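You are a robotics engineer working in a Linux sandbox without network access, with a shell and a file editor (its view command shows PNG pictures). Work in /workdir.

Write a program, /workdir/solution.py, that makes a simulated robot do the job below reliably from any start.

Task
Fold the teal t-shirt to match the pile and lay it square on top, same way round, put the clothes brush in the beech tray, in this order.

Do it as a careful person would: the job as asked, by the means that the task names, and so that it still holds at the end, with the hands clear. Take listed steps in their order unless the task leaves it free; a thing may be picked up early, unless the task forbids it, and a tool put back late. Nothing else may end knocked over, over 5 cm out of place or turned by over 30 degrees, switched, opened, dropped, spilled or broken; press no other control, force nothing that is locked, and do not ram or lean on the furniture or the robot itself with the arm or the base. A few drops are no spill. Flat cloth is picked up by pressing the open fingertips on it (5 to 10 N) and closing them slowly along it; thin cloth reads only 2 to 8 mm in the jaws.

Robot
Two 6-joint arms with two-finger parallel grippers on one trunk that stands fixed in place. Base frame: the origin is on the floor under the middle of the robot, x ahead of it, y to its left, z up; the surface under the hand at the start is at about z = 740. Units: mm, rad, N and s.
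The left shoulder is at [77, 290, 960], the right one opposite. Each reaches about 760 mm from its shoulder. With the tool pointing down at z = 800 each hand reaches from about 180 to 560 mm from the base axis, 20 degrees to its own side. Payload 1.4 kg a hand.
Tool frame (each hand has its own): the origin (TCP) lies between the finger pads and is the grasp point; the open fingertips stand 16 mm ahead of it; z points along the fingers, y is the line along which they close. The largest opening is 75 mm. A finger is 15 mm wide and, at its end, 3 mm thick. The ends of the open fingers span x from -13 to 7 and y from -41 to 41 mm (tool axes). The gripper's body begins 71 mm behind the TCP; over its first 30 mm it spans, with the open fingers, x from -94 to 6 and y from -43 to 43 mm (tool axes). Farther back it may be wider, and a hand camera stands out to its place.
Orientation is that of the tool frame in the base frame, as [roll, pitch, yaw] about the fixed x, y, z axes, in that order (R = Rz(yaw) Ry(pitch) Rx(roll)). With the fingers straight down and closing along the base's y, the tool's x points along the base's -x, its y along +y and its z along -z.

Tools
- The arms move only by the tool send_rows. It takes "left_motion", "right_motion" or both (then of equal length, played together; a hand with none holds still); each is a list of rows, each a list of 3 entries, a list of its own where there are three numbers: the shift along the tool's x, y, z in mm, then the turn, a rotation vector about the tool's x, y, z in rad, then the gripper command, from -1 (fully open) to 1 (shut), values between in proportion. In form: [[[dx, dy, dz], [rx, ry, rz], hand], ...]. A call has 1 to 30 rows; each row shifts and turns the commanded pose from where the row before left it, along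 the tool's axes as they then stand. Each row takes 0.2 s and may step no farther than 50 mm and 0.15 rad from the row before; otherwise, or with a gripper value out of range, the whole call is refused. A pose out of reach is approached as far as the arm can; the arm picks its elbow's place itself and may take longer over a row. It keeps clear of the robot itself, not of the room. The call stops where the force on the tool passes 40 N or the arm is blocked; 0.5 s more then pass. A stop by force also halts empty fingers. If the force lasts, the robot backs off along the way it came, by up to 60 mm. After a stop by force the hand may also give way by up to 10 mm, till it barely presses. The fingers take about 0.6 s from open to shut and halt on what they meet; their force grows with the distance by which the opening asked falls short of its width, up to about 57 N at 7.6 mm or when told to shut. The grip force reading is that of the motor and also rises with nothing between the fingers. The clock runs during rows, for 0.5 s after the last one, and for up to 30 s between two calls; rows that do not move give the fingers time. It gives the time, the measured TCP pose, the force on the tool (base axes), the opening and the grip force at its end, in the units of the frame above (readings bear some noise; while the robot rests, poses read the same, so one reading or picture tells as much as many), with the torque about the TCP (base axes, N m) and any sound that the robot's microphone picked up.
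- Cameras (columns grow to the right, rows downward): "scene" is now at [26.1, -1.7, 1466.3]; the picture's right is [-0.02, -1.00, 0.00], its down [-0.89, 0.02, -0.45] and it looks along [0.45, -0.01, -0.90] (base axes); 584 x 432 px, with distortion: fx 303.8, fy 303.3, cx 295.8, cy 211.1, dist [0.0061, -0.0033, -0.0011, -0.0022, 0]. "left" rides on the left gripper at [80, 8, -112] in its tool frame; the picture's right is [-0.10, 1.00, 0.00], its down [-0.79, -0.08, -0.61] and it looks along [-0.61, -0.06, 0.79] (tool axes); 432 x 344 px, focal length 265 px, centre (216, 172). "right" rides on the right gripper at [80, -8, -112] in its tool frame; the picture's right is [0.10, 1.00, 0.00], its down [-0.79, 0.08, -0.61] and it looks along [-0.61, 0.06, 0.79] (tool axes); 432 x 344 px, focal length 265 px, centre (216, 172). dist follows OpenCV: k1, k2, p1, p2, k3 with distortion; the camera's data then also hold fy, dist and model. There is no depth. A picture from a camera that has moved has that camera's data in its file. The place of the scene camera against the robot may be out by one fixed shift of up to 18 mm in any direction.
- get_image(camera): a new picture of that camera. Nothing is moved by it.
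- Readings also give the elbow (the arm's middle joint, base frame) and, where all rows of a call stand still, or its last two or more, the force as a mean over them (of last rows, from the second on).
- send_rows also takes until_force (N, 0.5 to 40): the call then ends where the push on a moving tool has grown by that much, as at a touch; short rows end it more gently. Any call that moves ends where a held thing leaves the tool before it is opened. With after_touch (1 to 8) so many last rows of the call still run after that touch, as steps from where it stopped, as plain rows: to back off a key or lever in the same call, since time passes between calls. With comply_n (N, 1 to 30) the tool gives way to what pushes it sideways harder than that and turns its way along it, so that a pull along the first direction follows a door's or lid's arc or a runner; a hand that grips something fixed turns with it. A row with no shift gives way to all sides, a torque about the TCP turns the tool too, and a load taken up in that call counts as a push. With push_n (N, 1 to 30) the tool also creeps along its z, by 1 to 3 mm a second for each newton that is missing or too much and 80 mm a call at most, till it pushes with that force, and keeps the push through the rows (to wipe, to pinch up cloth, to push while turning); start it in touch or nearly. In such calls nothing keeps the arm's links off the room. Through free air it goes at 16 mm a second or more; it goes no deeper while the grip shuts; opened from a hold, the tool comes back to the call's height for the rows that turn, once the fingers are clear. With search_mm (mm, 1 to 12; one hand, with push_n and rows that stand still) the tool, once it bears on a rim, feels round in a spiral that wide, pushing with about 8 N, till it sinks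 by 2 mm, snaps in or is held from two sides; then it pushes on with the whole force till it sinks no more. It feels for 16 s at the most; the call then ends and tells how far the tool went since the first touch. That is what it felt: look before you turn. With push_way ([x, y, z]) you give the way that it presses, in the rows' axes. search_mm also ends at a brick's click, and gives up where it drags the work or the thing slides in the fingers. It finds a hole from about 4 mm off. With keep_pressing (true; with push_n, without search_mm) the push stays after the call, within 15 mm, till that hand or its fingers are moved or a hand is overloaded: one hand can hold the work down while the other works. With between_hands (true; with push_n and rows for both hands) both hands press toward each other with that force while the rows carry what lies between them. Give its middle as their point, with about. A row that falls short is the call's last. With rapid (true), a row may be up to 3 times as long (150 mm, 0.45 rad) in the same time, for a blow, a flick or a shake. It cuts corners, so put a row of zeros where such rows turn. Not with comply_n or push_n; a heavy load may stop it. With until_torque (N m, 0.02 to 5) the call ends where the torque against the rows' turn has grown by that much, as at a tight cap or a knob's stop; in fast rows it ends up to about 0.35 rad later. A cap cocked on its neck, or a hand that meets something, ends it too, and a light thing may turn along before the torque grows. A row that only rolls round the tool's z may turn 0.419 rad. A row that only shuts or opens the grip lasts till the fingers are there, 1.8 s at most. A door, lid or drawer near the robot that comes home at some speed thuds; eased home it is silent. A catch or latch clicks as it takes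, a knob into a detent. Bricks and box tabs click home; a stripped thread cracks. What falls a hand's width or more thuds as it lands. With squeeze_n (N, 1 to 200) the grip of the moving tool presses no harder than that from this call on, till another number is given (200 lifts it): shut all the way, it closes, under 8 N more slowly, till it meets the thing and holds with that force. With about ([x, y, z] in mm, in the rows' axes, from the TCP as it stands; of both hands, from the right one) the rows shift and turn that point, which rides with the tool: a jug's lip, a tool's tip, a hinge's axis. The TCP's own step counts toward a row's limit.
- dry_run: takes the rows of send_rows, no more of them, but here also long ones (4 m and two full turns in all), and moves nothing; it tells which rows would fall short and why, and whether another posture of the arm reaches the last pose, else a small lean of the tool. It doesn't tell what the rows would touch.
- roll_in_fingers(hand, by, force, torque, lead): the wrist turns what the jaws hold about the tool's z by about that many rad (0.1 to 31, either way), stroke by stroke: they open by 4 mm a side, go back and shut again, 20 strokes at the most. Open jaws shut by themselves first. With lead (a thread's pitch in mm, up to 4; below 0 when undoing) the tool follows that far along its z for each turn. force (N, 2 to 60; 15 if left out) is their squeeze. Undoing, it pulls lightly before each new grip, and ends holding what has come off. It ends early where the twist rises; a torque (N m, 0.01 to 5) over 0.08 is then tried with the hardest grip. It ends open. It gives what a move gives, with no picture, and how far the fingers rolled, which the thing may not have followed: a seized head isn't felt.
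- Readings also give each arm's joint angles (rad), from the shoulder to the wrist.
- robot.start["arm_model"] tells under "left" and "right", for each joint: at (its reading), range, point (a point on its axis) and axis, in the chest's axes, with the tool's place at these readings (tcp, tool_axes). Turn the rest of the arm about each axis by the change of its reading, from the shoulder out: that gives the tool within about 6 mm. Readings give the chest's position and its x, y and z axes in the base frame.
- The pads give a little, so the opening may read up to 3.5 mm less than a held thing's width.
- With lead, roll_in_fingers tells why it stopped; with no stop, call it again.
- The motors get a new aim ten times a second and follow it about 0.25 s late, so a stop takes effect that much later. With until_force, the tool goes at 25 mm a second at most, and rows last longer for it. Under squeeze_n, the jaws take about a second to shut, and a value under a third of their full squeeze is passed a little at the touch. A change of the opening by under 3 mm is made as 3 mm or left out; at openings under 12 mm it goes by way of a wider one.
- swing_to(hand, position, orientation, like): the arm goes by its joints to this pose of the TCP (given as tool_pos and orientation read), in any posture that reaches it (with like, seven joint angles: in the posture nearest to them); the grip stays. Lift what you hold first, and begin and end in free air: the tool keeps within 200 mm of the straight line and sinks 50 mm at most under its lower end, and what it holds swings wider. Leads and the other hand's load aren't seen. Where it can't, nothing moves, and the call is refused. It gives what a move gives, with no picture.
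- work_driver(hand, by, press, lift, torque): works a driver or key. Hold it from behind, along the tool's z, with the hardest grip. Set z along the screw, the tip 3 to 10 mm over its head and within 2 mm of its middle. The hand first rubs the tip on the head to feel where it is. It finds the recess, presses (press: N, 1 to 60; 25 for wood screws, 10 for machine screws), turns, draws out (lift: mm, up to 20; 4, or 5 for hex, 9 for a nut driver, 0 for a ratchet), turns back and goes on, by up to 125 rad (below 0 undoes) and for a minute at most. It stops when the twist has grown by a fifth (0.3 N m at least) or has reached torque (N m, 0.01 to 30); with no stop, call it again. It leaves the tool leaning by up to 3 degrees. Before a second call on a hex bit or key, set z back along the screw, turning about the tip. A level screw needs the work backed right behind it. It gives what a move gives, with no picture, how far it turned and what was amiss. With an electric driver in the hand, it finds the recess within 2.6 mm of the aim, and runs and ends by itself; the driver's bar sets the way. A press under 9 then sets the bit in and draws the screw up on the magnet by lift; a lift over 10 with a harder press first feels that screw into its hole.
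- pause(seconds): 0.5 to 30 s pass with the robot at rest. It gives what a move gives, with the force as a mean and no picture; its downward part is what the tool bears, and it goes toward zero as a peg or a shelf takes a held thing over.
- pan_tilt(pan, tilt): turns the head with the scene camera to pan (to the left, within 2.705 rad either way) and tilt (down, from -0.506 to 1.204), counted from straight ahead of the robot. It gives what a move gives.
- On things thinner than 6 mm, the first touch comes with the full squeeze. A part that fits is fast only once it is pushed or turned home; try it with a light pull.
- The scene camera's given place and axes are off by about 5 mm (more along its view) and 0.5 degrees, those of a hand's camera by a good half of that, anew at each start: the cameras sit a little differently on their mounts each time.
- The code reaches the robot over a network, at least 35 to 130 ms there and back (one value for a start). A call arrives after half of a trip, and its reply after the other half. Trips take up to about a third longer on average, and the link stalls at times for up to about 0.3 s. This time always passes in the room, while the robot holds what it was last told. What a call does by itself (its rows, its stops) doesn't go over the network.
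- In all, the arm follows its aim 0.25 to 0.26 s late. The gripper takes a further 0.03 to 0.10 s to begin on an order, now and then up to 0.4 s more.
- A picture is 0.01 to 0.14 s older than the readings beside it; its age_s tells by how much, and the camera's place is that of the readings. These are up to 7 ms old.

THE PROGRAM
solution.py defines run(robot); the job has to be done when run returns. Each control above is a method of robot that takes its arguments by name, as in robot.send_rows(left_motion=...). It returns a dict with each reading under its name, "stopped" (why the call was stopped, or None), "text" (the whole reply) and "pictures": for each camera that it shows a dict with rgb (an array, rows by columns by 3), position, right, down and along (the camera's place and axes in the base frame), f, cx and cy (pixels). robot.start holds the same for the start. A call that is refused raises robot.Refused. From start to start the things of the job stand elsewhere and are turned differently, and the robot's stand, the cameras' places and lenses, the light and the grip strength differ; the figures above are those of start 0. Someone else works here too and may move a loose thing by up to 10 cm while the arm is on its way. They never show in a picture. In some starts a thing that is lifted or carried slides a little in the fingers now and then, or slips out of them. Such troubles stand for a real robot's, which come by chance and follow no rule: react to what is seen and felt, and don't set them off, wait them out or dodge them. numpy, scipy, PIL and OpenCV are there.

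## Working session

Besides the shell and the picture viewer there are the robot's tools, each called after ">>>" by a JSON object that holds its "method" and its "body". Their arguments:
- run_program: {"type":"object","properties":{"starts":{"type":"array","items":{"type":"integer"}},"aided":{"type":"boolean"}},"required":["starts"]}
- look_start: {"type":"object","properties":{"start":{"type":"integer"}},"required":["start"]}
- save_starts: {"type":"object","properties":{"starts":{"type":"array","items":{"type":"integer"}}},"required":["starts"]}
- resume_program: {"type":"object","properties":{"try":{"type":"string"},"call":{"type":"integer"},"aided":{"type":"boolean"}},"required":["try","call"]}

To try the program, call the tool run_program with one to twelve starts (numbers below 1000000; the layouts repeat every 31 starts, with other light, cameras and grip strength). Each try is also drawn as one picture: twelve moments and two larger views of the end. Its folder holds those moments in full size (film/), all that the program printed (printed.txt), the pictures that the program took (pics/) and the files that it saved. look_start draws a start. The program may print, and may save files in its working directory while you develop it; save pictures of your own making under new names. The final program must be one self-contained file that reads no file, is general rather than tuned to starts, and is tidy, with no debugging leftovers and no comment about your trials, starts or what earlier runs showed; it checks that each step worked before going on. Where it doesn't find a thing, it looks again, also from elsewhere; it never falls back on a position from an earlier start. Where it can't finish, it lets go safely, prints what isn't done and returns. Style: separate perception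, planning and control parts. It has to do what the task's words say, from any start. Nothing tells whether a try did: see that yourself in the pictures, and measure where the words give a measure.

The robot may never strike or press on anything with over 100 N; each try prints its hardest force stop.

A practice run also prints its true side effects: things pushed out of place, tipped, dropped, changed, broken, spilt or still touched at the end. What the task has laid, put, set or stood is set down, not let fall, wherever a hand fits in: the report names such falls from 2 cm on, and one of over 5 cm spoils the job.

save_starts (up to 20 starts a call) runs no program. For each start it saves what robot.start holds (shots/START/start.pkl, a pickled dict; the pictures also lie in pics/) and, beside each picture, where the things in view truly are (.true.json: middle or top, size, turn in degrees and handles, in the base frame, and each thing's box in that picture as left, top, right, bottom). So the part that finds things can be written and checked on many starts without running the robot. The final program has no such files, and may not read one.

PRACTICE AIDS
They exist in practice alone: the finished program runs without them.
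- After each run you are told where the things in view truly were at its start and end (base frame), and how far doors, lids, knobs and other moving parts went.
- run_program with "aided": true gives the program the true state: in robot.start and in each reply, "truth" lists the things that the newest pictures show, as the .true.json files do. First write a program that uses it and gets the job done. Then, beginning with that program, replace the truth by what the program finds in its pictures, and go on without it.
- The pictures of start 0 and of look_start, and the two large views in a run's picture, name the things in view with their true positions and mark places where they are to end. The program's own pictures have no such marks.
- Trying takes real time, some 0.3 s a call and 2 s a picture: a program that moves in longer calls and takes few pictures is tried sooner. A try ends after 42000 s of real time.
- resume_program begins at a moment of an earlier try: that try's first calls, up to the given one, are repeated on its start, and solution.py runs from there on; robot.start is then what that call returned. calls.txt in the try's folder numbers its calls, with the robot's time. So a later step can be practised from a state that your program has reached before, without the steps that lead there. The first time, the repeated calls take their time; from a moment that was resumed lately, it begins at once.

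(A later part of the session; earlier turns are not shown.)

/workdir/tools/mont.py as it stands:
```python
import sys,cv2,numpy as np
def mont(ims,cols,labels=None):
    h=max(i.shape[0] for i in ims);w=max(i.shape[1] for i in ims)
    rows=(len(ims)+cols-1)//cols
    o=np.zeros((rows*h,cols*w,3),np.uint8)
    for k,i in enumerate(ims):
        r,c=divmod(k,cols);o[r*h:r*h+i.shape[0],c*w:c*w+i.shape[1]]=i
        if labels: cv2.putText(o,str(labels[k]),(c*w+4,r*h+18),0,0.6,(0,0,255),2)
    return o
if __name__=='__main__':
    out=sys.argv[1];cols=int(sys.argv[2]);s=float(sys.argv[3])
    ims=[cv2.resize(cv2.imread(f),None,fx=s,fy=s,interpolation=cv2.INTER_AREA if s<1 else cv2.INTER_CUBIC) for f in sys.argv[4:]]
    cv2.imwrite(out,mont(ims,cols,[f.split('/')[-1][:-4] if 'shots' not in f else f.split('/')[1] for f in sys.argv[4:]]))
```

View /workdir/v/a.png

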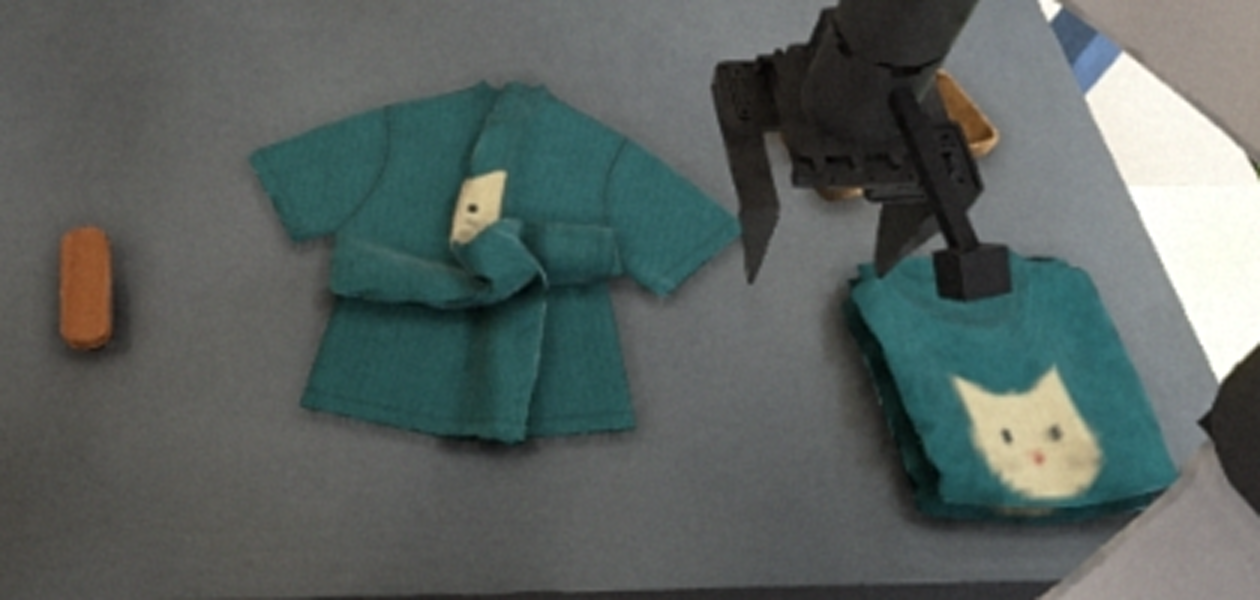

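```bash
cd /workdir && mkdir -p dev && cat > dev/kin.py <<'E'
import math
import time
import cv2
import numpy as np
from scipy.spatial.transform import Rotation as Rot

HANDS = ("left", "right")
SIDE = {"left": 1.0, "right": -1.0}
TABLE_Z = 740.0
UP = np.array([0.0, 0.0, 1.0])


def unit(v):
    v = np.asarray(v, float)
    return v / max(np.linalg.norm(v), 1e-9)


def base_of(hand):
    return np.array([60.0, 300.0 * SIDE[hand]])


def joints_for(hand, p, R):
    """returns q(6), stretch (distance shoulder-wrist), points"""
    W = p - R @ np.array([44.0, 0.0, 166.3])
    b = base_of(hand)
    head = math.atan2(W[1] - b[1], W[0] - b[0])
    er = np.array([math.cos(head), math.sin(head), 0.0])
    el = np.array([-er[1], er[0], 0.0])
    z = R[:, 2]
    phi = math.atan2(z @ er, z[2]) % (2 * math.pi)
    side = math.asin(np.clip(z @ el, -1, 1))
    d = er * math.sin(phi) + UP * math.cos(phi)
    J = W - 74.0 * d
    S = np.array([b[0], b[1], 960.0]) + 20.0 * er
    r, h = (J - S) @ er, J[2] - S[2]
    L = math.hypot(r, h)
    a, c = 264.0, 252.2
    bend = math.acos(np.clip((L * L - a * a - c * c) / (2 * a * c), -1, 1))
    q2 = math.atan2(r, h) - math.atan2(c * math.sin(bend), a + c * math.cos(bend))
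    q3 = bend + 0.24
    q4 = phi - q2 - q3
    x0 = er * math.cos(phi) - UP * math.sin(phi)
    roll = math.atan2(np.cross(x0, R[:, 0]) @ z, x0 @ R[:, 0])
    s = SIDE[hand]
    E = S + a * (er * math.sin(q2) + UP * math.cos(q2))
    return np.array([-s * head, q2, q3, q4, math.pi / 2 + s * side, -s * roll]), L, (S, E, J, W)


def margin(hand, p, R):
    q, L, _ = joints_for(hand, p, R)
    return min((516.2 - L) / 100, 2.059 - q[1], q[1] + 1.53, 3.054 - q[2], 1.536 - abs(q[3]), 1.536 - abs(q[4] - math.pi / 2), 2.059 - abs(q[5]))


def tool_R(yaw=0.0, lean=0.0, lean_dir=0.0):
    """Fingers down, turned by yaw (deg); then tips leaning by lean (deg) toward heading lean_dir (deg)."""
    R0 = Rot.from_euler("z", yaw, degrees=True).as_matrix() @ np.diag([-1.0, 1.0, -1.0])
    a = math.radians(lean_dir)
    return Rot.from_rotvec(np.array([math.sin(a), -math.cos(a), 0]) * math.radians(lean)).as_matrix() @ R0
E
cat > dev/ctl0.py <<'E'


class Ctl:
    def __init__(s, robot):
        s.r = robot
        s.last = robot.start
        s.cmd = {h: s.meas(h) for h in HANDS}
        s.grip = {h: (1.0 if s.last[h + "_opening"] < 12 else 1 - 2 * min(s.last[h + "_opening"], 75) / 75) for h in HANDS}
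        s.t0 = time.time()
        s.n = 0

    def meas(s, h):
        return np.array(s.last[h + "_tool_pos"], float), Rot.from_euler("xyz", s.last[h + "_orientation"]).as_matrix()

    def log(s, tag, hands=HANDS):
        L = s.last
        print(f"#{s.n} {tag} t={L['time_s']} wall={time.time()-s.t0:.0f} stop={L['stopped']}")
        for h in hands:
            p, R = s.meas(h)
            e = np.degrees(Rot.from_matrix(R @ s.cmd[h][1].T).as_rotvec())
            print(f"    {h[0]} p={p} err={np.round(p-s.cmd[h][0],1)} rot={np.round(e,1)} F={L[h+'_ft_force']} op={L[h+'_opening']} gf={L[h+'_grasp_force']}")

    def play(s, paths, tag="", **kw):
        """paths: hand -> list of (p,R,grip)"""
        n = len(next(iter(paths.values())))
        for i in range(0, n, 30):
            a = {}
            for h, path in paths.items():
                rows = []
                p0, R0 = s.cmd[h]
                for p, R, g in path[i:i + 30]:
                    rows.append([(R0.T @ (p - p0)).tolist(), Rot.from_matrix(R0.T @ R).as_rotvec().tolist(), float(g)])
                    p0, R0 = p, R
                    s.grip[h] = g
                s.cmd[h] = (p0, R0)
                a[h + "_motion"] = rows
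            s.last = s.r.send_rows(**a, **kw)
            s.n += 1
            s.log(tag, list(paths))
            if s.last["stopped"]:
                break
        return s.last

    def move(s, tag="", step=30.0, hold=0, nmin=1, kw={}, **goals):
        """goals: hand=(p,R,opening) any None"""
        G = {}
        n = nmin
        for h, g in goals.items():
            g = list(g) + [None] * 3
            p = s.cmd[h][0] if g[0] is None else np.array(g[0], float)
            R = s.cmd[h][1] if g[1] is None else g[1]
            gr = s.grip[h] if g[2] is None else 1 - 2 * g[2] / 75
            rv = Rot.from_matrix(s.cmd[h][1].T @ R).as_rotvec()
            G[h] = (p, rv, gr)
            n = max(n, math.ceil(np.linalg.norm(p - s.cmd[h][0]) / step), math.ceil(np.linalg.norm(rv) / 0.14))
        paths = {}
        for h, (p, rv, gr) in G.items():
            p0, R0 = s.cmd[h]
            paths[h] = [(p0 + (p - p0) * t, R0 @ Rot.from_rotvec(rv * t).as_matrix(), s.grip[h] + (gr - s.grip[h]) * t) for t in list(np.arange(1, n + 1) / n) + [1] * hold]
            m = min(margin(h, a, b) for a, b, _ in paths[h])
            if m < 0.02:
                print("   !! margin", h, round(m, 2))
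        return s.play(paths, tag, **kw)

    def pic(s, cam="scene"):
        r = s.r.get_image(camera=cam)
        s.n += 1
        for t in r.get("truth", []) if isinstance(r.get("truth", []), list) else r["truth"].get("things", []):
            if t["name"] == "teal t-shirt":
                print("   truth", t)
        print(f"#{s.n} pic {cam} wall={time.time()-s.t0:.0f}")
        return r["pictures"][cam]
E
cat > dev/e1.py <<'E'


def run(robot):
    c = Ctl(robot)
    c.move("zero", left=(None,), right=(None,))
    c.move("zero", left=(None,), right=(None,))
    c.move("park", step=45, left=([250, 480, 980], tool_R(40)), right=([250, -480, 980], tool_R(-40)))
    print(c.last["text"], list(c.last["pictures"]))
    c.pic()
    c.move("above", step=45, left=([245, 178, 800], tool_R(0, 25, 180), 40), right=([228, -65, 800], tool_R(0, 25, 180), 40)) if False else None
    c.move("over", step=45, left=([330, 178, 950], tool_R(0), 40), right=([330, -65, 950], tool_R(0), 40))
    c.move("above", step=30, left=([300, 178, 810], tool_R(0, 15, 180)), right=([300, -65, 810], tool_R(0, 15, 180)))
    c.move("above", step=30, left=([250, 168, 775], tool_R(0, 20, 180)), right=([235, -62, 775], tool_R(0, 20, 180)))
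    c.pic("left")
    for z in (765, 760, 755, 750, 745):
        c.move("down", left=([250, 168, z],), right=([235, -62, z],), hold=2)
    c.pic("left")
    c.move("close", nmin=8, hold=2, left=(None, None, 0), right=(None, None, 0))
    c.pic("left")
    c.move("lift", step=15, left=([260, 168, 800],), right=([250, -62, 800],))
    c.pic("left")
    c.move("spread", step=15, left=([290, 205, 830], tool_R(0, 10, 180)), right=([290, -95, 830], tool_R(0, 10, 180)))
    c.pic()
    c.move("up", step=25, left=([400, 205, 1000], tool_R(0, 10, 0)), right=([400, -95, 1000], tool_R(0, 10, 0)))
    c.pic()
    c.move("up", step=25, left=([450, 205, 1250], tool_R(0, 70, 0)), right=([450, -95, 1250], tool_R(0, 70, 0)))
    c.pic()
    c.move("fwd", step=25, left=([680, 205, 1220], tool_R(0, 80, 0)), right=([680, -95, 1220], tool_R(0, 80, 0)))
    c.pic()
    c.move("lay", step=25, left=([600, 205, 1020], tool_R(0, 45, 0)), right=([600, -95, 1020], tool_R(0, 45, 0)))
    c.move("lay", step=25, left=([300, 205, 790], tool_R(0, 0, 0)), right=([300, -95, 790], tool_R(0, 0, 0)))
    c.move("lay", step=25, left=([260, 205, 770], tool_R(0, 15, 180)), right=([260, -95, 770], tool_R(0, 15, 180)))
    c.move("open", nmin=3, hold=1, left=(None, None, 40), right=(None, None, 40))
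    c.move("over", step=45, left=([330, 205, 950], tool_R(0), 40), right=([330, -95, 950], tool_R(0), 40))
    c.move("park", step=45, left=([250, 480, 980], tool_R(40)), right=([250, -480, 980], tool_R(-40)))
    c.pic()
E
python3 - <<'E'
import sys,pickle
sys.path.insert(0,'dev')
from kin import *
for s in (0,7):
  d=pickle.load(open(f'shots/{s}/start.pkl','rb'))
  for h in HANDS:
    q,L,P=joints_for(h,np.array(d[h+'_tool_pos']),Rot.from_euler('xyz',d[h+'_orientation']).as_matrix())
    print(np.round(q,3),d[h+'_joint angles'],P[1].round(),d[h+'_elbow'])
for p,R in [([235,-62,750],tool_R(0,20,180)),([450,-95,1250],tool_R(0,70,0)),([680,-95,1220],tool_R(0,80,0)),([600,-95,1020],tool_R(0,45,0)),([400,-95,1000],tool_R(0,10,0))]:
    q,L,_=joints_for('right',np.array(p,float),R);print(p,q.round(2),L)
    p[1]=205;q,L,_=joints_for('left',np.array(p,float),R);print(p,q.round(2),L)
E
cat dev/kin.py dev/ctl0.py dev/e1.py > solution.py
```

```text
[0.536 0.26  1.501 1.379 1.564 0.53 ] [0.536, 0.258, 0.0, 1.503, 1.379, 1.564, 0.531] [ 136.  255. 1215.] [135.1, 255.1, 1214.9]
[0.72  0.195 1.507 1.436 1.577 0.718] [0.719, 0.195, 0.0, 1.506, 1.436, 1.576, 0.719] [ 113. -253. 1219.] [113.1, -253.0, 1219.1]
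[-0.769  0.078  1.839  1.215  1.581 -0.766] [-0.77, 0.079, 0.0, 1.84, 1.215, 1.581, -0.766] [  89.  328. 1223.] [89.2, 328.0, 1222.9]
[0.76  0.275 1.599 1.275 1.578 0.759] [0.759, 0.274, 0.0, 1.6, 1.274, 1.578, 0.757] [ 126. -237. 1214.] [126.0, -237.0, 1214.1]
[235, -62, 750] [0.72 0.79 1.83 0.79 1.34 0.69] 361.9415132454008
[235, 205, 750] [0.33 0.63 2.17 0.67 1.46 0.32] 293.3294381132663
[450, -95, 1250] [0.69 0.15 0.98 0.88 2.21 0.27] 481.30100858413016
[450, 205, 1250] [ 0.36 -0.09  1.25  0.78  1.91  0.13] 451.38744781783555
[680, -95, 1220] [0.42 0.87 0.24 0.65 1.98 0.08] 540.0587676762885
[680, 205, 1220] [0.2  0.74 0.43 0.58 1.77 0.04] 513.9556062534598
[600, -95, 1020] [0.42 0.79 0.7  0.91 1.87 0.31] 502.4378895282577
[600, 205, 1020] [0.21 0.57 1.08 0.71 1.72 0.15] 470.93695384251293
[400, -95, 1000] [0.52 0.53 1.06 1.4  1.66 0.52] 473.3808131348688
[400, 205, 1000] [0.26 0.33 1.35 1.3  1.62 0.26] 439.06639850432316
```

```bash
cd /workdir && sed -i 's/\[680, 205, 1220\]/[640, 205, 1220]/; s/\[680, -95, 1220\]/[640, -95, 1220]/' dev/e1.py && cat dev/kin.py dev/ctl0.py dev/e1.py > solution.py
```

```text
(no output)
```

>>> {"method": "run_program", "body": {"starts": [0], "aided": true}}

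```text
start 0: the program ran to its end; ended at 54 s after 33 calls; force stops 0; side effects: none; picture: runs/003_start0/film.png
truly, at the start (base frame, mm): teal t-shirt middle [384.0, 37.0, 747.0], its own corners (two of the hem, then the upper outer ends) [[220.0, 198.0, 742.0], [202.0, -86.0, 742.0], [418.0, -202.0, 743.0], [496.0, 262.0, 743.0]], the middle of its top edge [573.0, 9.0, 746.0], 67% lying open; clothes brush middle [303.0, 333.0, 756.0], turned 114.0 degrees; tee tray top [519.0, -367.0, 745.0], turned -95.0 degrees; folded teal t-shirt middle [306.0, -395.0, 771.0], turned -91.0 degrees; folded teal t-shirt middle [303.0, -392.0, 750.0], turned -93.0 degrees
truly, at the end (base frame, mm): teal t-shirt middle [470.0, 57.0, 747.0], its own corners (two of the hem, then the upper outer ends) [[232.0, 227.0, 747.0], [233.0, -122.0, 742.0], [545.0, -144.0, 741.0], [591.0, 277.0, 741.0]], the middle of its top edge [655.0, 65.0, 753.0], 84% lying open; clothes brush middle [303.0, 333.0, 756.0], turned 114.0 degrees; tee tray top [519.0, -367.0, 745.0], turned -95.0 degrees; folded teal t-shirt middle [306.0, -395.0, 771.0], turned -91.0 degrees; folded teal t-shirt middle [303.0, -392.0, 750.0], turned -93.0 degrees; wheel knob middle [420.0, 530.0, 749.0], turned -90.0 degrees; yellow slider middle [422.0, 602.0, 757.0], turned -102.0 degrees; red slider middle [422.0, 685.0, 757.0], turned -82.0 degrees; stop peg middle [495.0, 630.0, 755.0], turned -90.0 degrees; beech tray middle [519.0, -367.0, 752.0], turned -95.0 degrees; blue slider middle [422.0, 768.0, 757.0], turned -85.0 degrees; treat wheel middle [520.0, 730.0, 749.0], turned -90.0 degrees
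': [486.0, 56.0, 854.0]}
#24 pic scene wall=224
#25 fwd t=35.6 wall=256 stop=None
    l p=[ 635.9  201.2 1213.9] err=[-4.1 -3.8 -6.1] rot=[-0.2  1.3 -0.4] F=[1.5, -0.3, 0.8] op=3.1 gf=56.8
    r p=[ 639.6  -93.4 1220. ] err=[-0.4  1.6  0. ] rot=[0.7 0.1 0.3] F=[-6.1, -2.3, -4.5] op=2.7 gf=57.1
   truth {'name': 'teal t-shirt', 'centre': [675.0, 53.0, 1048.0], 'corners': [[657.0, -146.0, 925.0], [717.0, -120.0, 895.0], [728.0, 239.0, 904.0], [647.0, 241.0, 920.0]], 'top_z': 1250.0, 'own_corners': [[647.0, 221.0, 1197.0], [652.0, -110.0, 1196.0], [657.0, -135.0, 912.0], [658.0, 241.0, 907.0]], 'lies_open': 0.16, 'neck': [680.0, 48.0, 834.0]}
#26 pic scene wall=258
#27 lay t=38.2 wall=290 stop=None
    l p=[ 600.   203.3 1026.5] err=[ 0.  -1.7  6.5] rot=[-0.3 -0.8 -0.5] F=[-1.8, -0.3, 0.2] op=3.1 gf=57.7
    r p=[ 601.   -90.7 1023.6] err=[1.  4.3 3.6] rot=[ 0.3 -0.3  0.3] F=[5.7, 3.3, 2.5] op=2.7 gf=56.8
#28 lay t=42.1 wall=347 stop=None
    l p=[303.  203.6 792.9] err=[ 3.  -1.4  2.9] rot=[-0.5 -0.8 -0.2] F=[1.6, -0.2, -0.5] op=3.1 gf=56.7
    r p=[303.8 -94.  795. ] err=[3.8 1.  5. ] rot=[ 0.9 -0.9 -0. ] F=[1.2, 0.9, 1.1] op=2.7 gf=57.2
#29 lay t=43.2 wall=359 stop=None
    l p=[262.7 203.  770.4] err=[ 2.7 -2.   0.4] rot=[-0.3 -0.8  0.2] F=[-2.8, 0.8, 2.1] op=3.1 gf=57.2
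    r p=[262.  -93.5 772.2] err=[2.  1.5 2.2] rot=[ 0.6 -0.8 -0.4] F=[-1.7, -2.0, 2.0] op=2.7 gf=56.7
#30 open t=49.6 wall=385 stop=None
    l p=[261.6 203.7 770.8] err=[ 1.6 -1.3  0.8] rot=[-0.1 -0.2  0.1] F=[-1.6, 0.6, 0.0] op=40.1 gf=0.1
    r p=[261.  -94.5 772.5] err=[1.  0.5 2.5] rot=[ 0.3 -0.4 -0.1] F=[-0.2, -0.3, 1.1] op=39.8 gf=0.0
#31 over t=51.2 wall=386 stop=None
    l p=[330.8 201.4 942.6] err=[ 0.8 -3.6 -7.4] rot=[-0.1  0.7  0.2] F=[2.5, -2.0, -1.0] op=40.1 gf=0.1
    r p=[326.3 -93.6 945. ] err=[-3.7  1.4 -5. ] rot=[-0.4  1.2  0.2] F=[-1.6, -1.8, -1.8] op=39.8 gf=0.0
#32 park t=53.7 wall=388 stop=None
    l p=[247.6 482.1 977.8] err=[-2.4  2.1 -2.2] rot=[0.4 0.2 0. ] F=[-1.8, -1.3, -0.9] op=40.1 gf=0.1
    r p=[ 249.6 -482.1  977.2] err=[-0.4 -2.1 -2.8] rot=[-0.7  0.3 -0.1] F=[-3.2, 2.9, -2.4] op=39.8 gf=0.1
   truth {'name': 'teal t-shirt', 'centre': [470.0, 57.0, 747.0], 'corners': [[233.0, -122.0, 742.0], [626.0, -125.0, 745.0], [591.0, 277.0, 741.0], [232.0, 227.0, 747.0]], 'top_z': 777.0, 'own_corners': [[232.0, 227.0, 747.0], [233.0, -122.0, 742.0], [545.0, -144.0, 741.0], [591.0, 277.0, 741.0]], 'lies_open': 0.84, 'neck': [655.0, 65.0, 753.0]}
#33 pic scene wall=388
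```

```bash
cd /workdir; ls runs/003_start0 runs/003_start0/*/; grep -v truth runs/003_start0/printed.txt | head -90 | cut -c1-170; cat runs/003_start0/calls.txt | cut -c1-150 | head
```

```text
runs/003_start0:
calls.txt
film
film.png
pics
printed.txt
solution.py

runs/003_start0/film/:
00_0s.png
01_4s.png
02_10s.png
03_16s.png
04_25s.png
05_28s.png
06_33s.png
07_36s.png
08_42s.png
09_50s.png
10_54s.png
11_54s.png

runs/003_start0/pics/:
000_left.json
000_left.png
000_right.json
000_right.png
000_scene.json
000_scene.png
004_scene.json
004_scene.png
009_left.json
009_left.png
016_left.json
016_left.png
019_left.json
019_left.png
021_left.json
021_left.png
023_scene.json
023_scene.png
025_scene.json
025_scene.png
027_scene.json
027_scene.png
029_scene.json
029_scene.png
038_scene.json
038_scene.png
#1 zero t=0.8 wall=0 stop=None
    l p=[307.9 125.7 987.5] err=[0.  0.1 0. ] rot=[0. 0. 0.] F=[0.1, -1.0, -0.1] op=75.1 gf=0.1
    r p=[ 259.3  -88.1 1005.8] err=[0.  0.1 0. ] rot=[0. 0. 0.] F=[-0.6, -0.1, 0.4] op=75.1 gf=0.1
#2 zero t=1.6 wall=1 stop=None
    l p=[307.9 125.7 987.5] err=[0.  0.1 0. ] rot=[0. 0. 0.] F=[0.8, -1.0, 0.7] op=75.1 gf=0.2
    r p=[ 259.3  -88.1 1005.8] err=[0.  0.1 0. ] rot=[0. 0. 0.] F=[0.1, -0.2, 0.2] op=75.1 gf=0.1
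#3 park t=4.1 wall=2 stop=None
    l p=[247.6 478.  979.6] err=[-2.4 -2.  -0.4] rot=[0.5 0.1 0.4] F=[-3.7, -4.7, -1.9] op=75.1 gf=0.1
    r p=[ 244.4 -477.9  981.1] err=[-5.6  2.1  1.1] rot=[-0.2  0.1  0. ] F=[-3.2, 2.3, -2.0] op=75.1 gf=0.1
time_s: 4.1
left_tool_pos: [247.6, 478.0, 979.6]
left_orientation: [3.133, 0.004, -2.436]
left_ft_force: [-3.7, -4.7, -1.9]
left_torque: [0.08, -0.01, 0.08]
left_opening: 75.1
left_grasp_force: 0.1
left_joint angles: [-0.747, 0.112, 0.0, 1.709, 1.318, 1.58, -0.042]
left_elbow: [96.1, 333.2, 1221.9]
right_tool_pos: [244.4, -477.9, 981.1]
right_orientation: [-3.138, 0.0, 2.444]
right_ft_force: [-3.2, 2.3, -2.0]
right_torque: [0.04, -0.01, 0.0]
right_opening: 75.1
right_grasp_force: 0.1
right_joint angles: [-0.756, 0.106, 0.0, 1.709, 1.326, 1.574, -0.058]
right_elbow: [95.1, -333.2, 1223.0]
left joints allow a turn about the tool's z of: [2.094, -2.269]
right joints allow a turn about the tool's z of: [2.269, -2.094]
chest position: [-0.1, -0.1, 959.9]
chest axes: [[1.0, 0.0, 0.0], [0.0, 1.0, 0.0], [0.0, 0.0, 1.0]]
head pan, tilt: [-0.023, 1.108] []
#4 pic scene wall=3
#5 over t=6.8 wall=5 stop=None
    l p=[327.7 178.  950.6] err=[-2.3  0.   0.6] rot=[-0.1  0.1  0. ] F=[-4.3, 1.6, -1.6] op=40.1 gf=0.1
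    r p=[329.2 -64.5 950.5] err=[-0.8  0.5  0.5] rot=[ 0.5 -0.3  0.3] F=[-4.6, -4.4, -2.3] op=40.1 gf=0.2
#6 above t=8.4 wall=6 stop=None
    l p=[300.7 176.3 812.6] err=[ 0.7 -1.7  2.6] rot=[ 0.1 -0.6 -0.1] F=[-0.4, -0.9, 0.1] op=40.1 gf=0.0
    r p=[302.1 -63.5 814. ] err=[2.1 1.5 4. ] rot=[ 0.3 -0.8  0.3] F=[-1.1, 0.4, 1.1] op=40.1 gf=0.1
#7 above t=9.6 wall=6 stop=None
    l p=[252.8 169.5 775.4] err=[2.8 1.5 0.4] rot=[ 0.2 -0.5 -0.3] F=[0.6, 0.5, 1.0] op=40.1 gf=0.0
    r p=[236.5 -60.7 774.7] err=[ 1.5  1.3 -0.3] rot=[-0.  -0.6  0.2] F=[1.2, 0.3, 1.5] op=40.1 gf=0.1
#8 pic left wall=7
#9 down t=10.9 wall=9 stop=None
    l p=[252.7 169.2 766.6] err=[2.7 1.2 1.6] rot=[ 0.3 -0.4 -0.3] F=[0.3, -0.1, 1.9] op=40.1 gf=0.1
    r p=[236.3 -60.5 767.7] err=[1.3 1.5 2.7] rot=[ 0.1 -0.7  0.3] F=[0.1, -0.1, 0.6] op=40.1 gf=0.1
#10 down t=12.1 wall=15 stop=None
    l p=[252.2 169.4 761.4] err=[2.2 1.4 1.4] rot=[ 0.3 -0.2 -0.3] F=[-0.2, 0.7, 2.1] op=40.1 gf=0.1
    r p=[235.3 -61.3 763.3] err=[0.3 0.7 3.3] rot=[-0.1 -0.5  0.2] F=[-0.1, 0.3, 1.3] op=40.1 gf=0.0
#11 down t=13.3 wall=23 stop=None
    l p=[252.1 169.3 761.1] err=[2.1 1.3 6.1] rot=[ 0.3 -0.2 -0.3] F=[0.3, 1.0, 4.0] op=40.1 gf=0.2
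    r p=[235.5 -61.2 762.9] err=[0.5 0.8 7.9] rot=[-0.  -0.4  0.2] F=[-0.4, -0.9, 3.7] op=39.8 gf=0.0
#12 down t=14.5 wall=31 stop=None
    l p=[252.3 169.  760.6] err=[ 2.3  1.  10.6] rot=[ 0.4 -0.  -0.2] F=[0.9, 0.6, 8.6] op=40.1 gf=0.0
    r p=[234.6 -60.  762.4] err=[-0.4  2.  12.4] rot=[ 0.2 -0.1  0.1] F=[0.3, -2.0, 6.2] op=39.8 gf=0.1
#13 down t=15.7 wall=39 stop=None
    l p=[252.7 168.7 760.1] err=[ 2.7  0.7 15.1] rot=[ 0.5  0.1 -0.3] F=[1.9, 0.6, 11.4] op=40.1 gf=0.0
    r p=[234.5 -59.3 761.6] err=[-0.5  2.7 16.6] rot=[ 0.6  0.3 -0.1] F=[0.5, -2.2, 8.1] op=39.8 gf=0.1
#14 pic left wall=40
#15 close t=24.6 wall=116 stop=None
    l p=[248.3 165.8 759.8] err=[-1.7 -2.2 14.8] rot=[-0.6  1.3  0.5] F=[1.1, 0.9, 8.9] op=3.1 gf=57.3
    r p=[233.5 -54.9 761.5] err=[-1.5  7.1 16.5] rot=[ 1.9  1.2 -0.6] F=[-0.6, -0.6, 8.7] op=4.8 gf=5.9
#16 pic left wall=119
#17 lift t=26.1 wall=137 stop=None
    l p=[257.4 166.9 796.1] err=[-2.6 -1.1 -3.9] rot=[-0.1  0.7  0.1] F=[2.2, -0.5, -2.2] op=3.1 gf=57.4
    r p=[247.8 -60.6 796.2] err=[-2.2  1.4 -3.8] rot=[-0.2  1.  -0. ] F=[-1.7, 0.2, -2.3] op=2.7 gf=56.7
#18 pic left wall=139
#19 spread t=27.6 wall=155 stop=None
    l p=[289.5 202.1 828.7] err=[-0.5 -2.9 -1.3] rot=[-0.4  0.4  0.4] F=[1.2, -1.6, -1.3] op=3.1 gf=57.2
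    r p=[289.4 -91.9 828.9] err=[-0.6  3.1 -1.1] rot=[ 0.3  0.7 -0.1] F=[1.3, 2.0, -0.4] op=2.7 gf=56.2
#20 pic scene wall=157
#21 up t=30.3 wall=191 stop=None
    l p=[399.4 201.2 999.8] err=[-0.6 -3.8 -0.2] rot=[-0.5  0.1  0. ] F=[1.0, 0.5, 0.1] op=3.1 gf=56.6
    r p=[ 398.8  -90.8 1001.3] err=[-1.2  4.2  1.3] rot=[ 0.8 -0.   0.2] F=[-5.9, -2.9, -3.3] op=2.7 gf=57.1
#22 pic scene wall=193
#23 up t=33.2 wall=222 stop=None
    l p=[ 451.8  204.3 1241.6] err=[ 1.8 -0.7 -8.4] rot=[-0.4  1.7 -0.2] F=[-0.9, 0.7, -1.8] op=3.1 gf=57.1
    r p=[ 455.1  -91.8 1241.4] err=[ 5.1  3.2 -8.6] rot=[0.3 1.3 0.4] F=[0.1, 0.8, -0.7] op=2.7 gf=57.1
#24 pic scene wall=224
#25 fwd t=35.6 wall=256 stop=None
    l p=[ 635.9  201.2 1213.9] err=[-4.1 -3.8 -6.1] rot=[-0.2  1.3 -0.4] F=[1.5, -0.3, 0.8] op=3.1 gf=56.8
    r p=[ 639.6  -93.4 1220. ] err=[-0.4  1.6  0. ] rot=[0.7 0.1 0.3] F=[-6.1, -2.3, -4.5] op=2.7 gf=57.1
#26 pic scene wall=258
#27 lay t=38.2 wall=290 stop=None
    l p=[ 600.   203.3 1026.5] err=[ 0.  -1.7  6.5] rot=[-0.3 -0.8 -0.5] F=[-1.8, -0.3, 0.2] op=3.1 gf=57.7
    r p=[ 601.   -90.7 1023.6] err=[1.  4.3 3.6] rot=[ 0.3 -0.3  0.3] F=[5.7, 3.3, 2.5] op=2.7 gf=56.8
#28 lay t=42.1 wall=347 stop=None
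    l p=[303.  203.6 792.9] err=[ 3.  -1.4  2.9] rot=[-0.5 -0.8 -0.2] F=[1.6, -0.2, -0.5] op=3.1 gf=56.7
    r p=[303.8 -94.  795. ] err=[3.8 1.  5. ] rot=[ 0.9 -0.9 -0. ] F=[1.2, 0.9, 1.1] op=2.7 gf=57.2
#29 lay t=43.2 wall=359 stop=None
    l p=[262.7 203.  770.4] err=[ 2.7 -2.   0.4] rot=[-0.3 -0.8  0.2] F=[-2.8, 0.8, 2.1] op=3.1 gf=57.2
1 0.8 s send_rows
2 1.6 s send_rows
3 4.1 s send_rows
4 4.2 s get_image
5 6.8 s send_rows
6 8.4 s send_rows
7 9.6 s send_rows
8 9.7 s get_image
9 10.9 s send_rows
10 12.1 s send_rows
```

View /workdir/runs/003_start0/film.png

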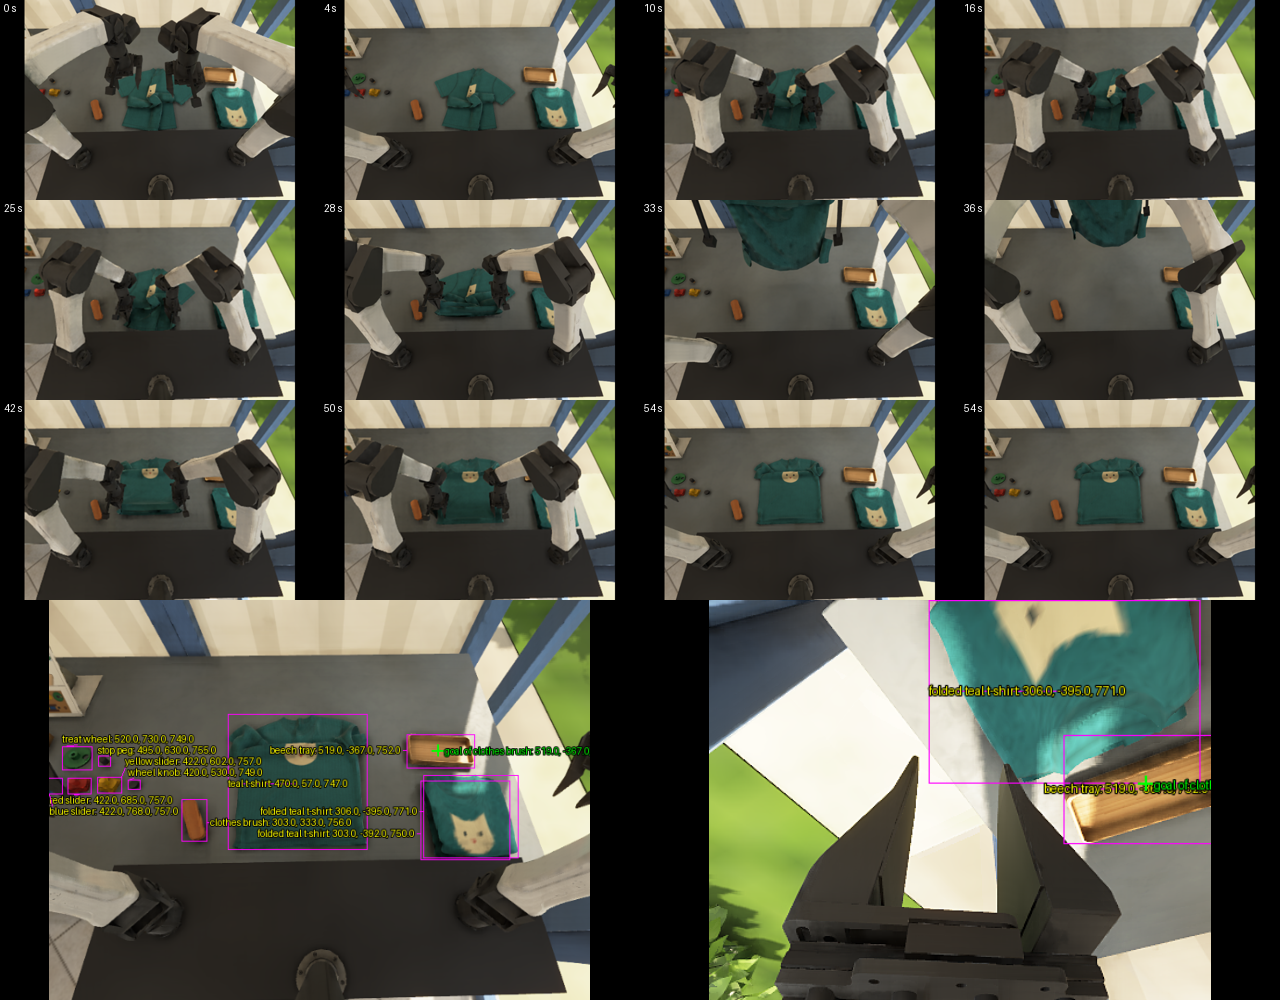

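```bash
cd /workdir && cat > tools/top.py <<'E'
import sys,cv2,json,numpy as np
sys.path.insert(0,'/workdir/tools')
from mont import mont
def load(f):
    c=json.load(open(f[:-4]+'.json'));c['rgb']=cv2.imread(f)[:,:,::-1].copy()
    for k in ('position','right','down','along'): c[k]=np.array(c[k],float)
    return c
def proj(c,P):
    d=P-c['position'];z=d@c['along'];x=d@c['right']/z;y=d@c['down']/z
    k1,k2,p1,p2,k3=c.get('dist',[0]*5);r=x*x+y*y;g=1+k1*r+k2*r*r+k3*r**3
    return c['f']*(x*g+2*p1*x*y+p2*(r+2*x*x))+c['cx'],c.get('fy',c['f'])*(y*g+p1*(r+2*y*y)+2*p2*x*y)+c['cy']
def top(c,x0=130,x1=830,y0=-620,y1=520,s=0.8,z=742,grid=True):
    X,Y=np.meshgrid(np.arange(x1,x0,-1/s),np.arange(y1,y0,-1/s),indexing='ij')
    u,v=proj(c,np.stack([X,Y,X*0+z],-1))
    o=cv2.remap(c['rgb'][:,:,::-1],u.astype('f4'),v.astype('f4'),cv2.INTER_CUBIC)
    o=(255*(o/255.)**0.75).astype('u1')
    if grid:
        for x in range(0,1000,50):
            for y in range(-700,700,50):
                cv2.circle(o,(int((y1-y)*s),int((x1-x)*s)),1 if x%100==0 and y%100==0 else 0,(0,255,255),-1)
        for x in range(0,1000,100): cv2.putText(o,str(x),(0,int((x1-x)*s)+4),0,.38,(0,255,255))
        for y in range(-700,700,100): cv2.putText(o,str(y),(int((y1-y)*s)-12,o.shape[0]-3),0,.38,(0,255,255))
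    return o
if __name__=='__main__':
    import argparse,glob
    a=argparse.ArgumentParser();a.add_argument('f',nargs='+');a.add_argument('-c',type=int,default=2);a.add_argument('-s',type=float,default=.7)
    a.add_argument('-b',type=float,nargs=4,default=[130,830,-620,520]);a.add_argument('-z',type=float,default=742);a.add_argument('-o',default='/workdir/v/a.png')
    a=a.parse_args()
    cv2.imwrite(a.o,mont([top(load(f),*a.b,a.s,a.z) for f in a.f],a.c,[f.split('/')[1][:14]+' '+f.split('/')[-1][:3] for f in a.f]))
E
python3 tools/top.py runs/003_start0/pics/{004,023,025,038}_scene.png -s 0.75; grep truth runs/003_start0/printed.txt | cut -c1-420 | tail -7
python3 tools/mont.py v/b.png 3 1 runs/003_start0/pics/{009,016,019,021}_left.png runs/003_start0/pics/{027,029}_scene.png
```

```text
   truth {'name': 'teal t-shirt', 'centre': [382.0, 39.0, 747.0], 'corners': [[406.0, -206.0, 743.0], [586.0, -24.0, 744.0], [487.0, 270.0, 742.0], [212.0, 174.0, 742.0]], 'top_z': 784.0, 'own_corners': [[223.0, 188.0, 749.0], [215.0, -81.0, 746.0], [418.0, -202.0, 742.0], [497.0, 262.0, 742.0]], 'lies_open': 0.66, 'neck': [573.0, 9.0, 746.0]}
   truth {'name': 'teal t-shirt', 'centre': [383.0, 39.0, 749.0], 'corners': [[406.0, -206.0, 743.0], [586.0, -24.0, 744.0], [487.0, 270.0, 742.0], [219.0, 168.0, 765.0]], 'top_z': 793.0, 'own_corners': [[233.0, 187.0, 783.0], [226.0, -85.0, 782.0], [418.0, -202.0, 742.0], [497.0, 262.0, 742.0]], 'lies_open': 0.66, 'neck': [573.0, 9.0, 746.0]}
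   truth {'name': 'teal t-shirt', 'centre': [395.0, 42.0, 758.0], 'corners': [[406.0, -206.0, 743.0], [586.0, -24.0, 744.0], [487.0, 270.0, 742.0], [256.0, 208.0, 811.0]], 'top_z': 826.0, 'own_corners': [[267.0, 221.0, 811.0], [267.0, -113.0, 810.0], [418.0, -202.0, 742.0], [497.0, 262.0, 742.0]], 'lies_open': 0.61, 'neck': [573.0, 9.0, 746.0]}
   truth {'name': 'teal t-shirt', 'centre': [444.0, 41.0, 830.0], 'corners': [[406.0, -206.0, 743.0], [491.0, -134.0, 741.0], [497.0, 263.0, 741.0], [382.0, 220.0, 977.0]], 'top_z': 1010.0, 'own_corners': [[382.0, 220.0, 977.0], [381.0, -110.0, 978.0], [418.0, -202.0, 742.0], [497.0, 263.0, 741.0]], 'lies_open': 0.39, 'neck': [573.0, 8.0, 746.0]}
   truth {'name': 'teal t-shirt', 'centre': [485.0, 57.0, 1069.0], 'corners': [[464.0, -138.0, 943.0], [524.0, -116.0, 911.0], [511.0, 256.0, 924.0], [451.0, 234.0, 940.0]], 'top_z': 1269.0, 'own_corners': [[458.0, 223.0, 1221.0], [463.0, -111.0, 1214.0], [464.0, -127.0, 930.0], [451.0, 234.0, 931.0]], 'lies_open': 0.14, 'neck': [486.0, 56.0, 854.0]}
   truth {'name': 'teal t-shirt', 'centre': [675.0, 53.0, 1048.0], 'corners': [[657.0, -146.0, 925.0], [717.0, -120.0, 895.0], [728.0, 239.0, 904.0], [647.0, 241.0, 920.0]], 'top_z': 1250.0, 'own_corners': [[647.0, 221.0, 1197.0], [652.0, -110.0, 1196.0], [657.0, -135.0, 912.0], [658.0, 241.0, 907.0]], 'lies_open': 0.16, 'neck': [680.0, 48.0, 834.0]}
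   truth {'name': 'teal t-shirt', 'centre': [470.0, 57.0, 747.0], 'corners': [[233.0, -122.0, 742.0], [626.0, -125.0, 745.0], [591.0, 277.0, 741.0], [232.0, 227.0, 747.0]], 'top_z': 777.0, 'own_corners': [[232.0, 227.0, 747.0], [233.0, -122.0, 742.0], [545.0, -144.0, 741.0], [591.0, 277.0, 741.0]], 'lies_open': 0.84, 'neck': [655.0, 65.0, 753.0]}
```

View /workdir/v/a.png

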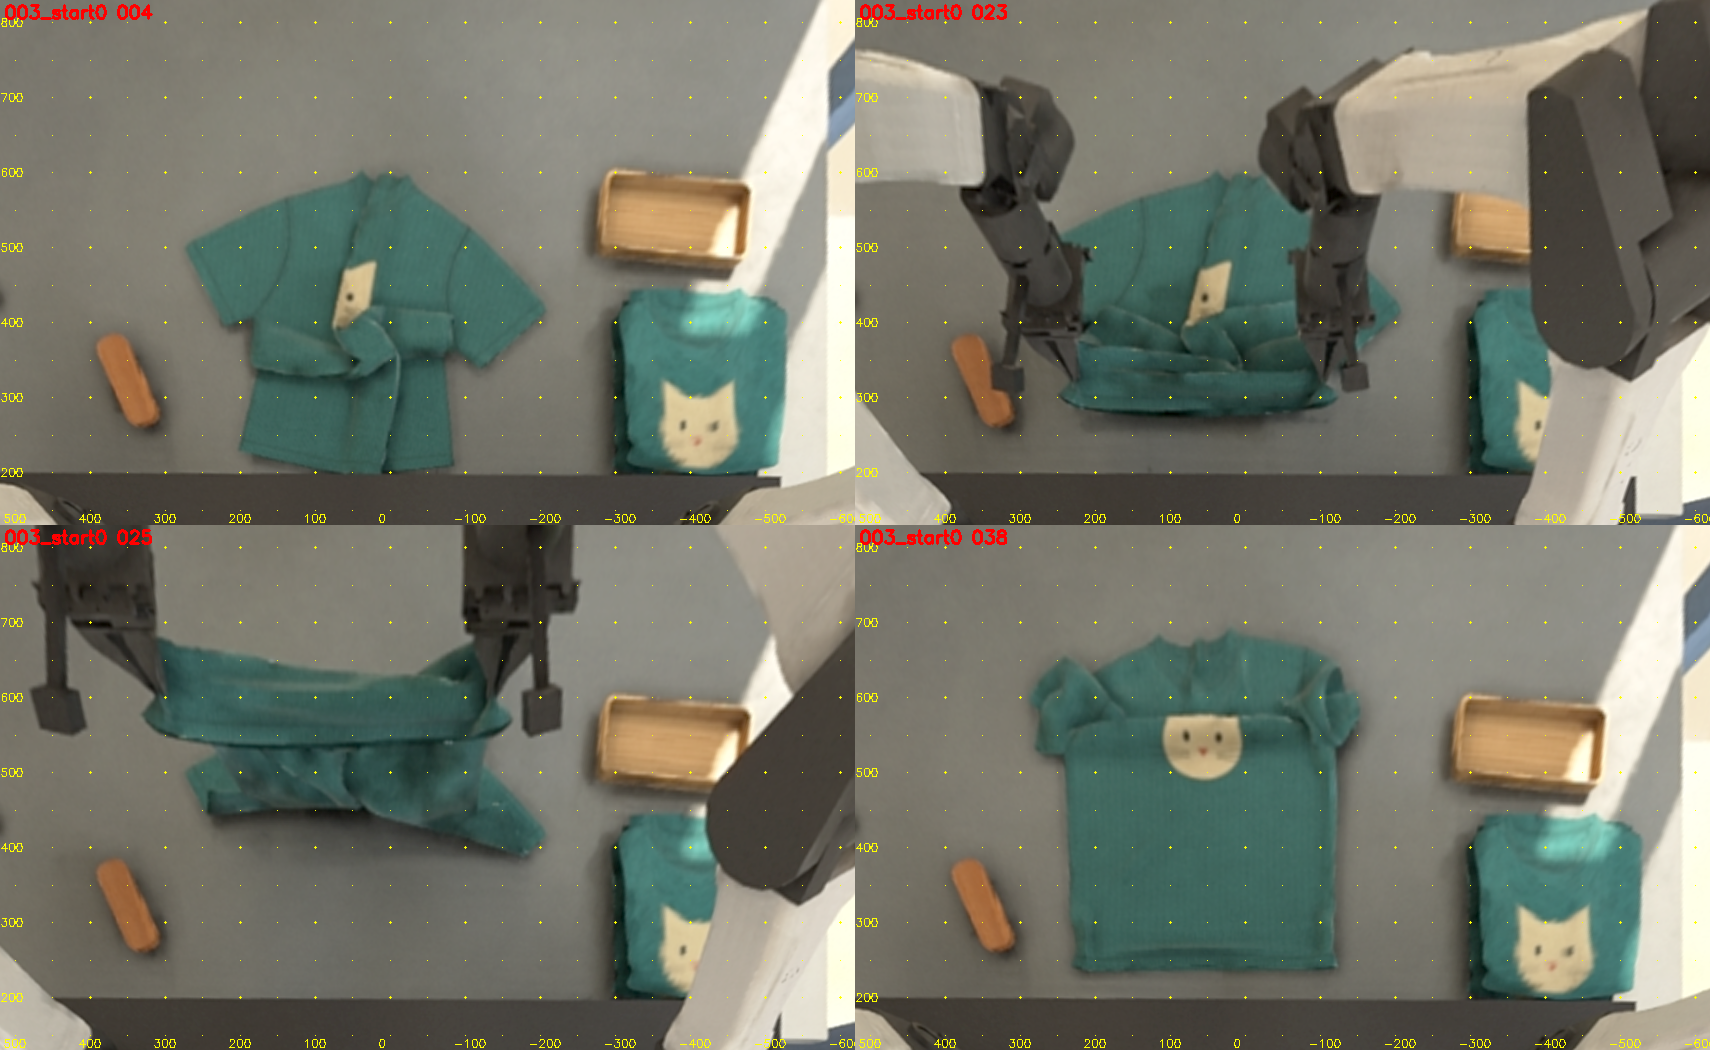

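View /workdir/v/b.png

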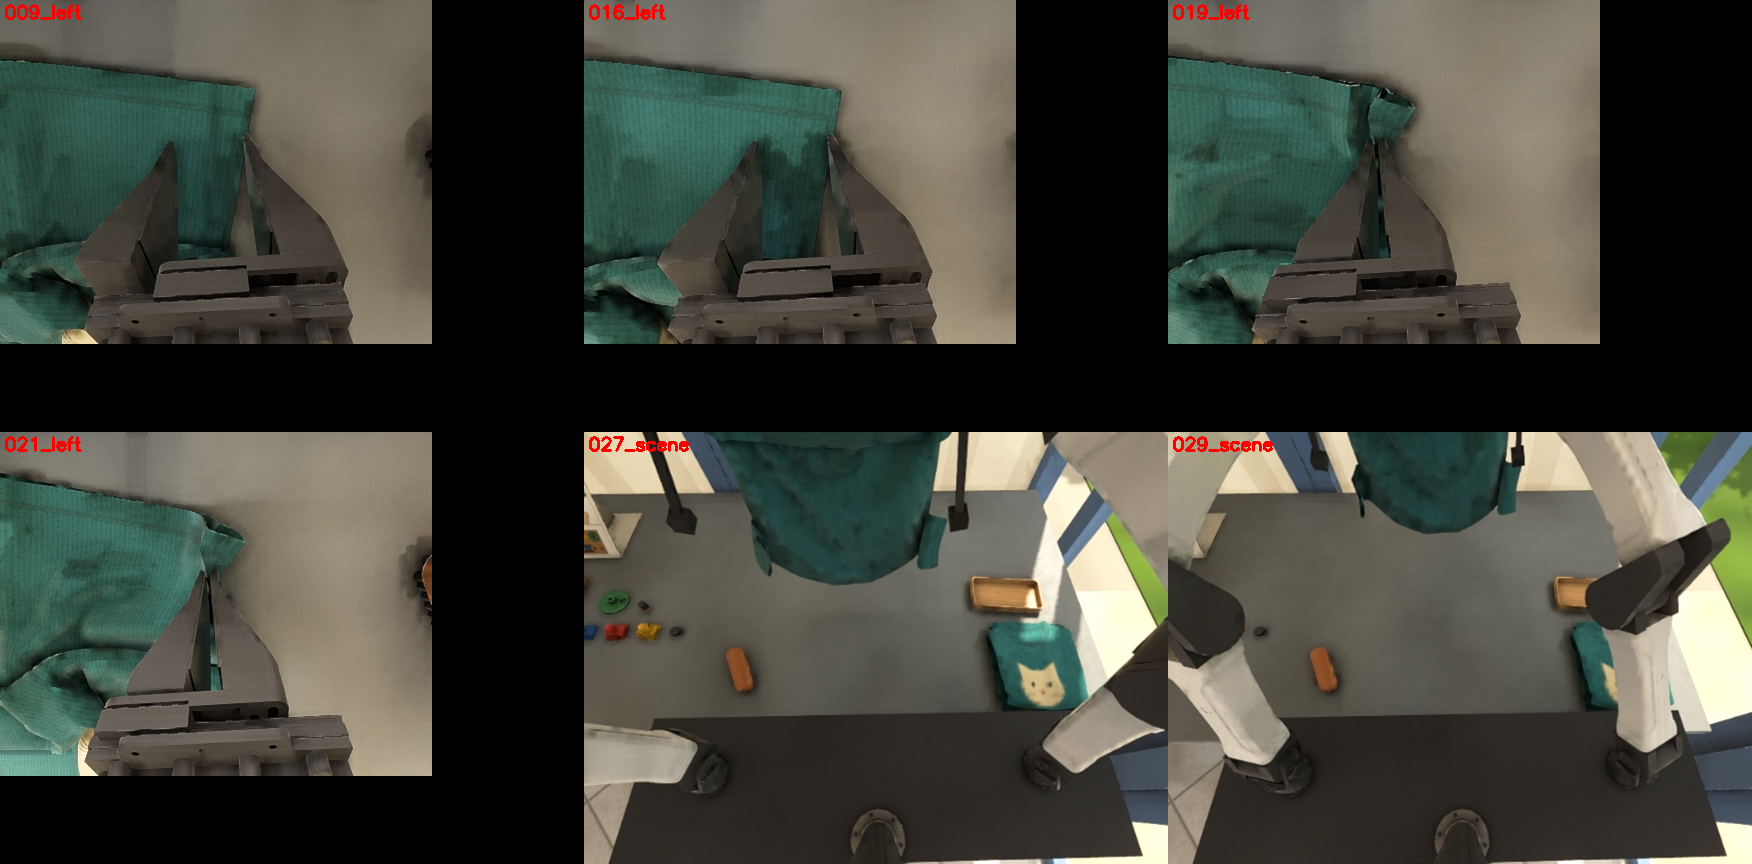

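>>> {"method": "save_starts", "body": {"starts": [31,62,93,124,155,186,217,248,279,310,341]}}

```text
shots/31: start.pkl, pics/000_scene.true.json, pics/000_right.true.json, pics/000_left.true.json
shots/62: start.pkl, pics/000_scene.true.json, pics/000_right.true.json, pics/000_left.true.json
shots/93: start.pkl, pics/000_scene.true.json, pics/000_right.true.json, pics/000_left.true.json
shots/124: start.pkl, pics/000_scene.true.json, pics/000_right.true.json, pics/000_left.true.json
shots/155: start.pkl, pics/000_scene.true.json, pics/000_right.true.json, pics/000_left.true.json
shots/186: start.pkl, pics/000_scene.true.json, pics/000_right.true.json, pics/000_left.true.json
shots/217: start.pkl, pics/000_scene.true.json, pics/000_right.true.json, pics/000_left.true.json
shots/248: start.pkl, pics/000_scene.true.json, pics/000_right.true.json, pics/000_left.true.json
shots/279: start.pkl, pics/000_scene.true.json, pics/000_right.true.json, pics/000_left.true.json
shots/310: start.pkl, pics/000_scene.true.json, pics/000_right.true.json, pics/000_left.true.json
shots/341: start.pkl, pics/000_scene.true.json, pics/000_right.true.json, pics/000_left.true.json
```

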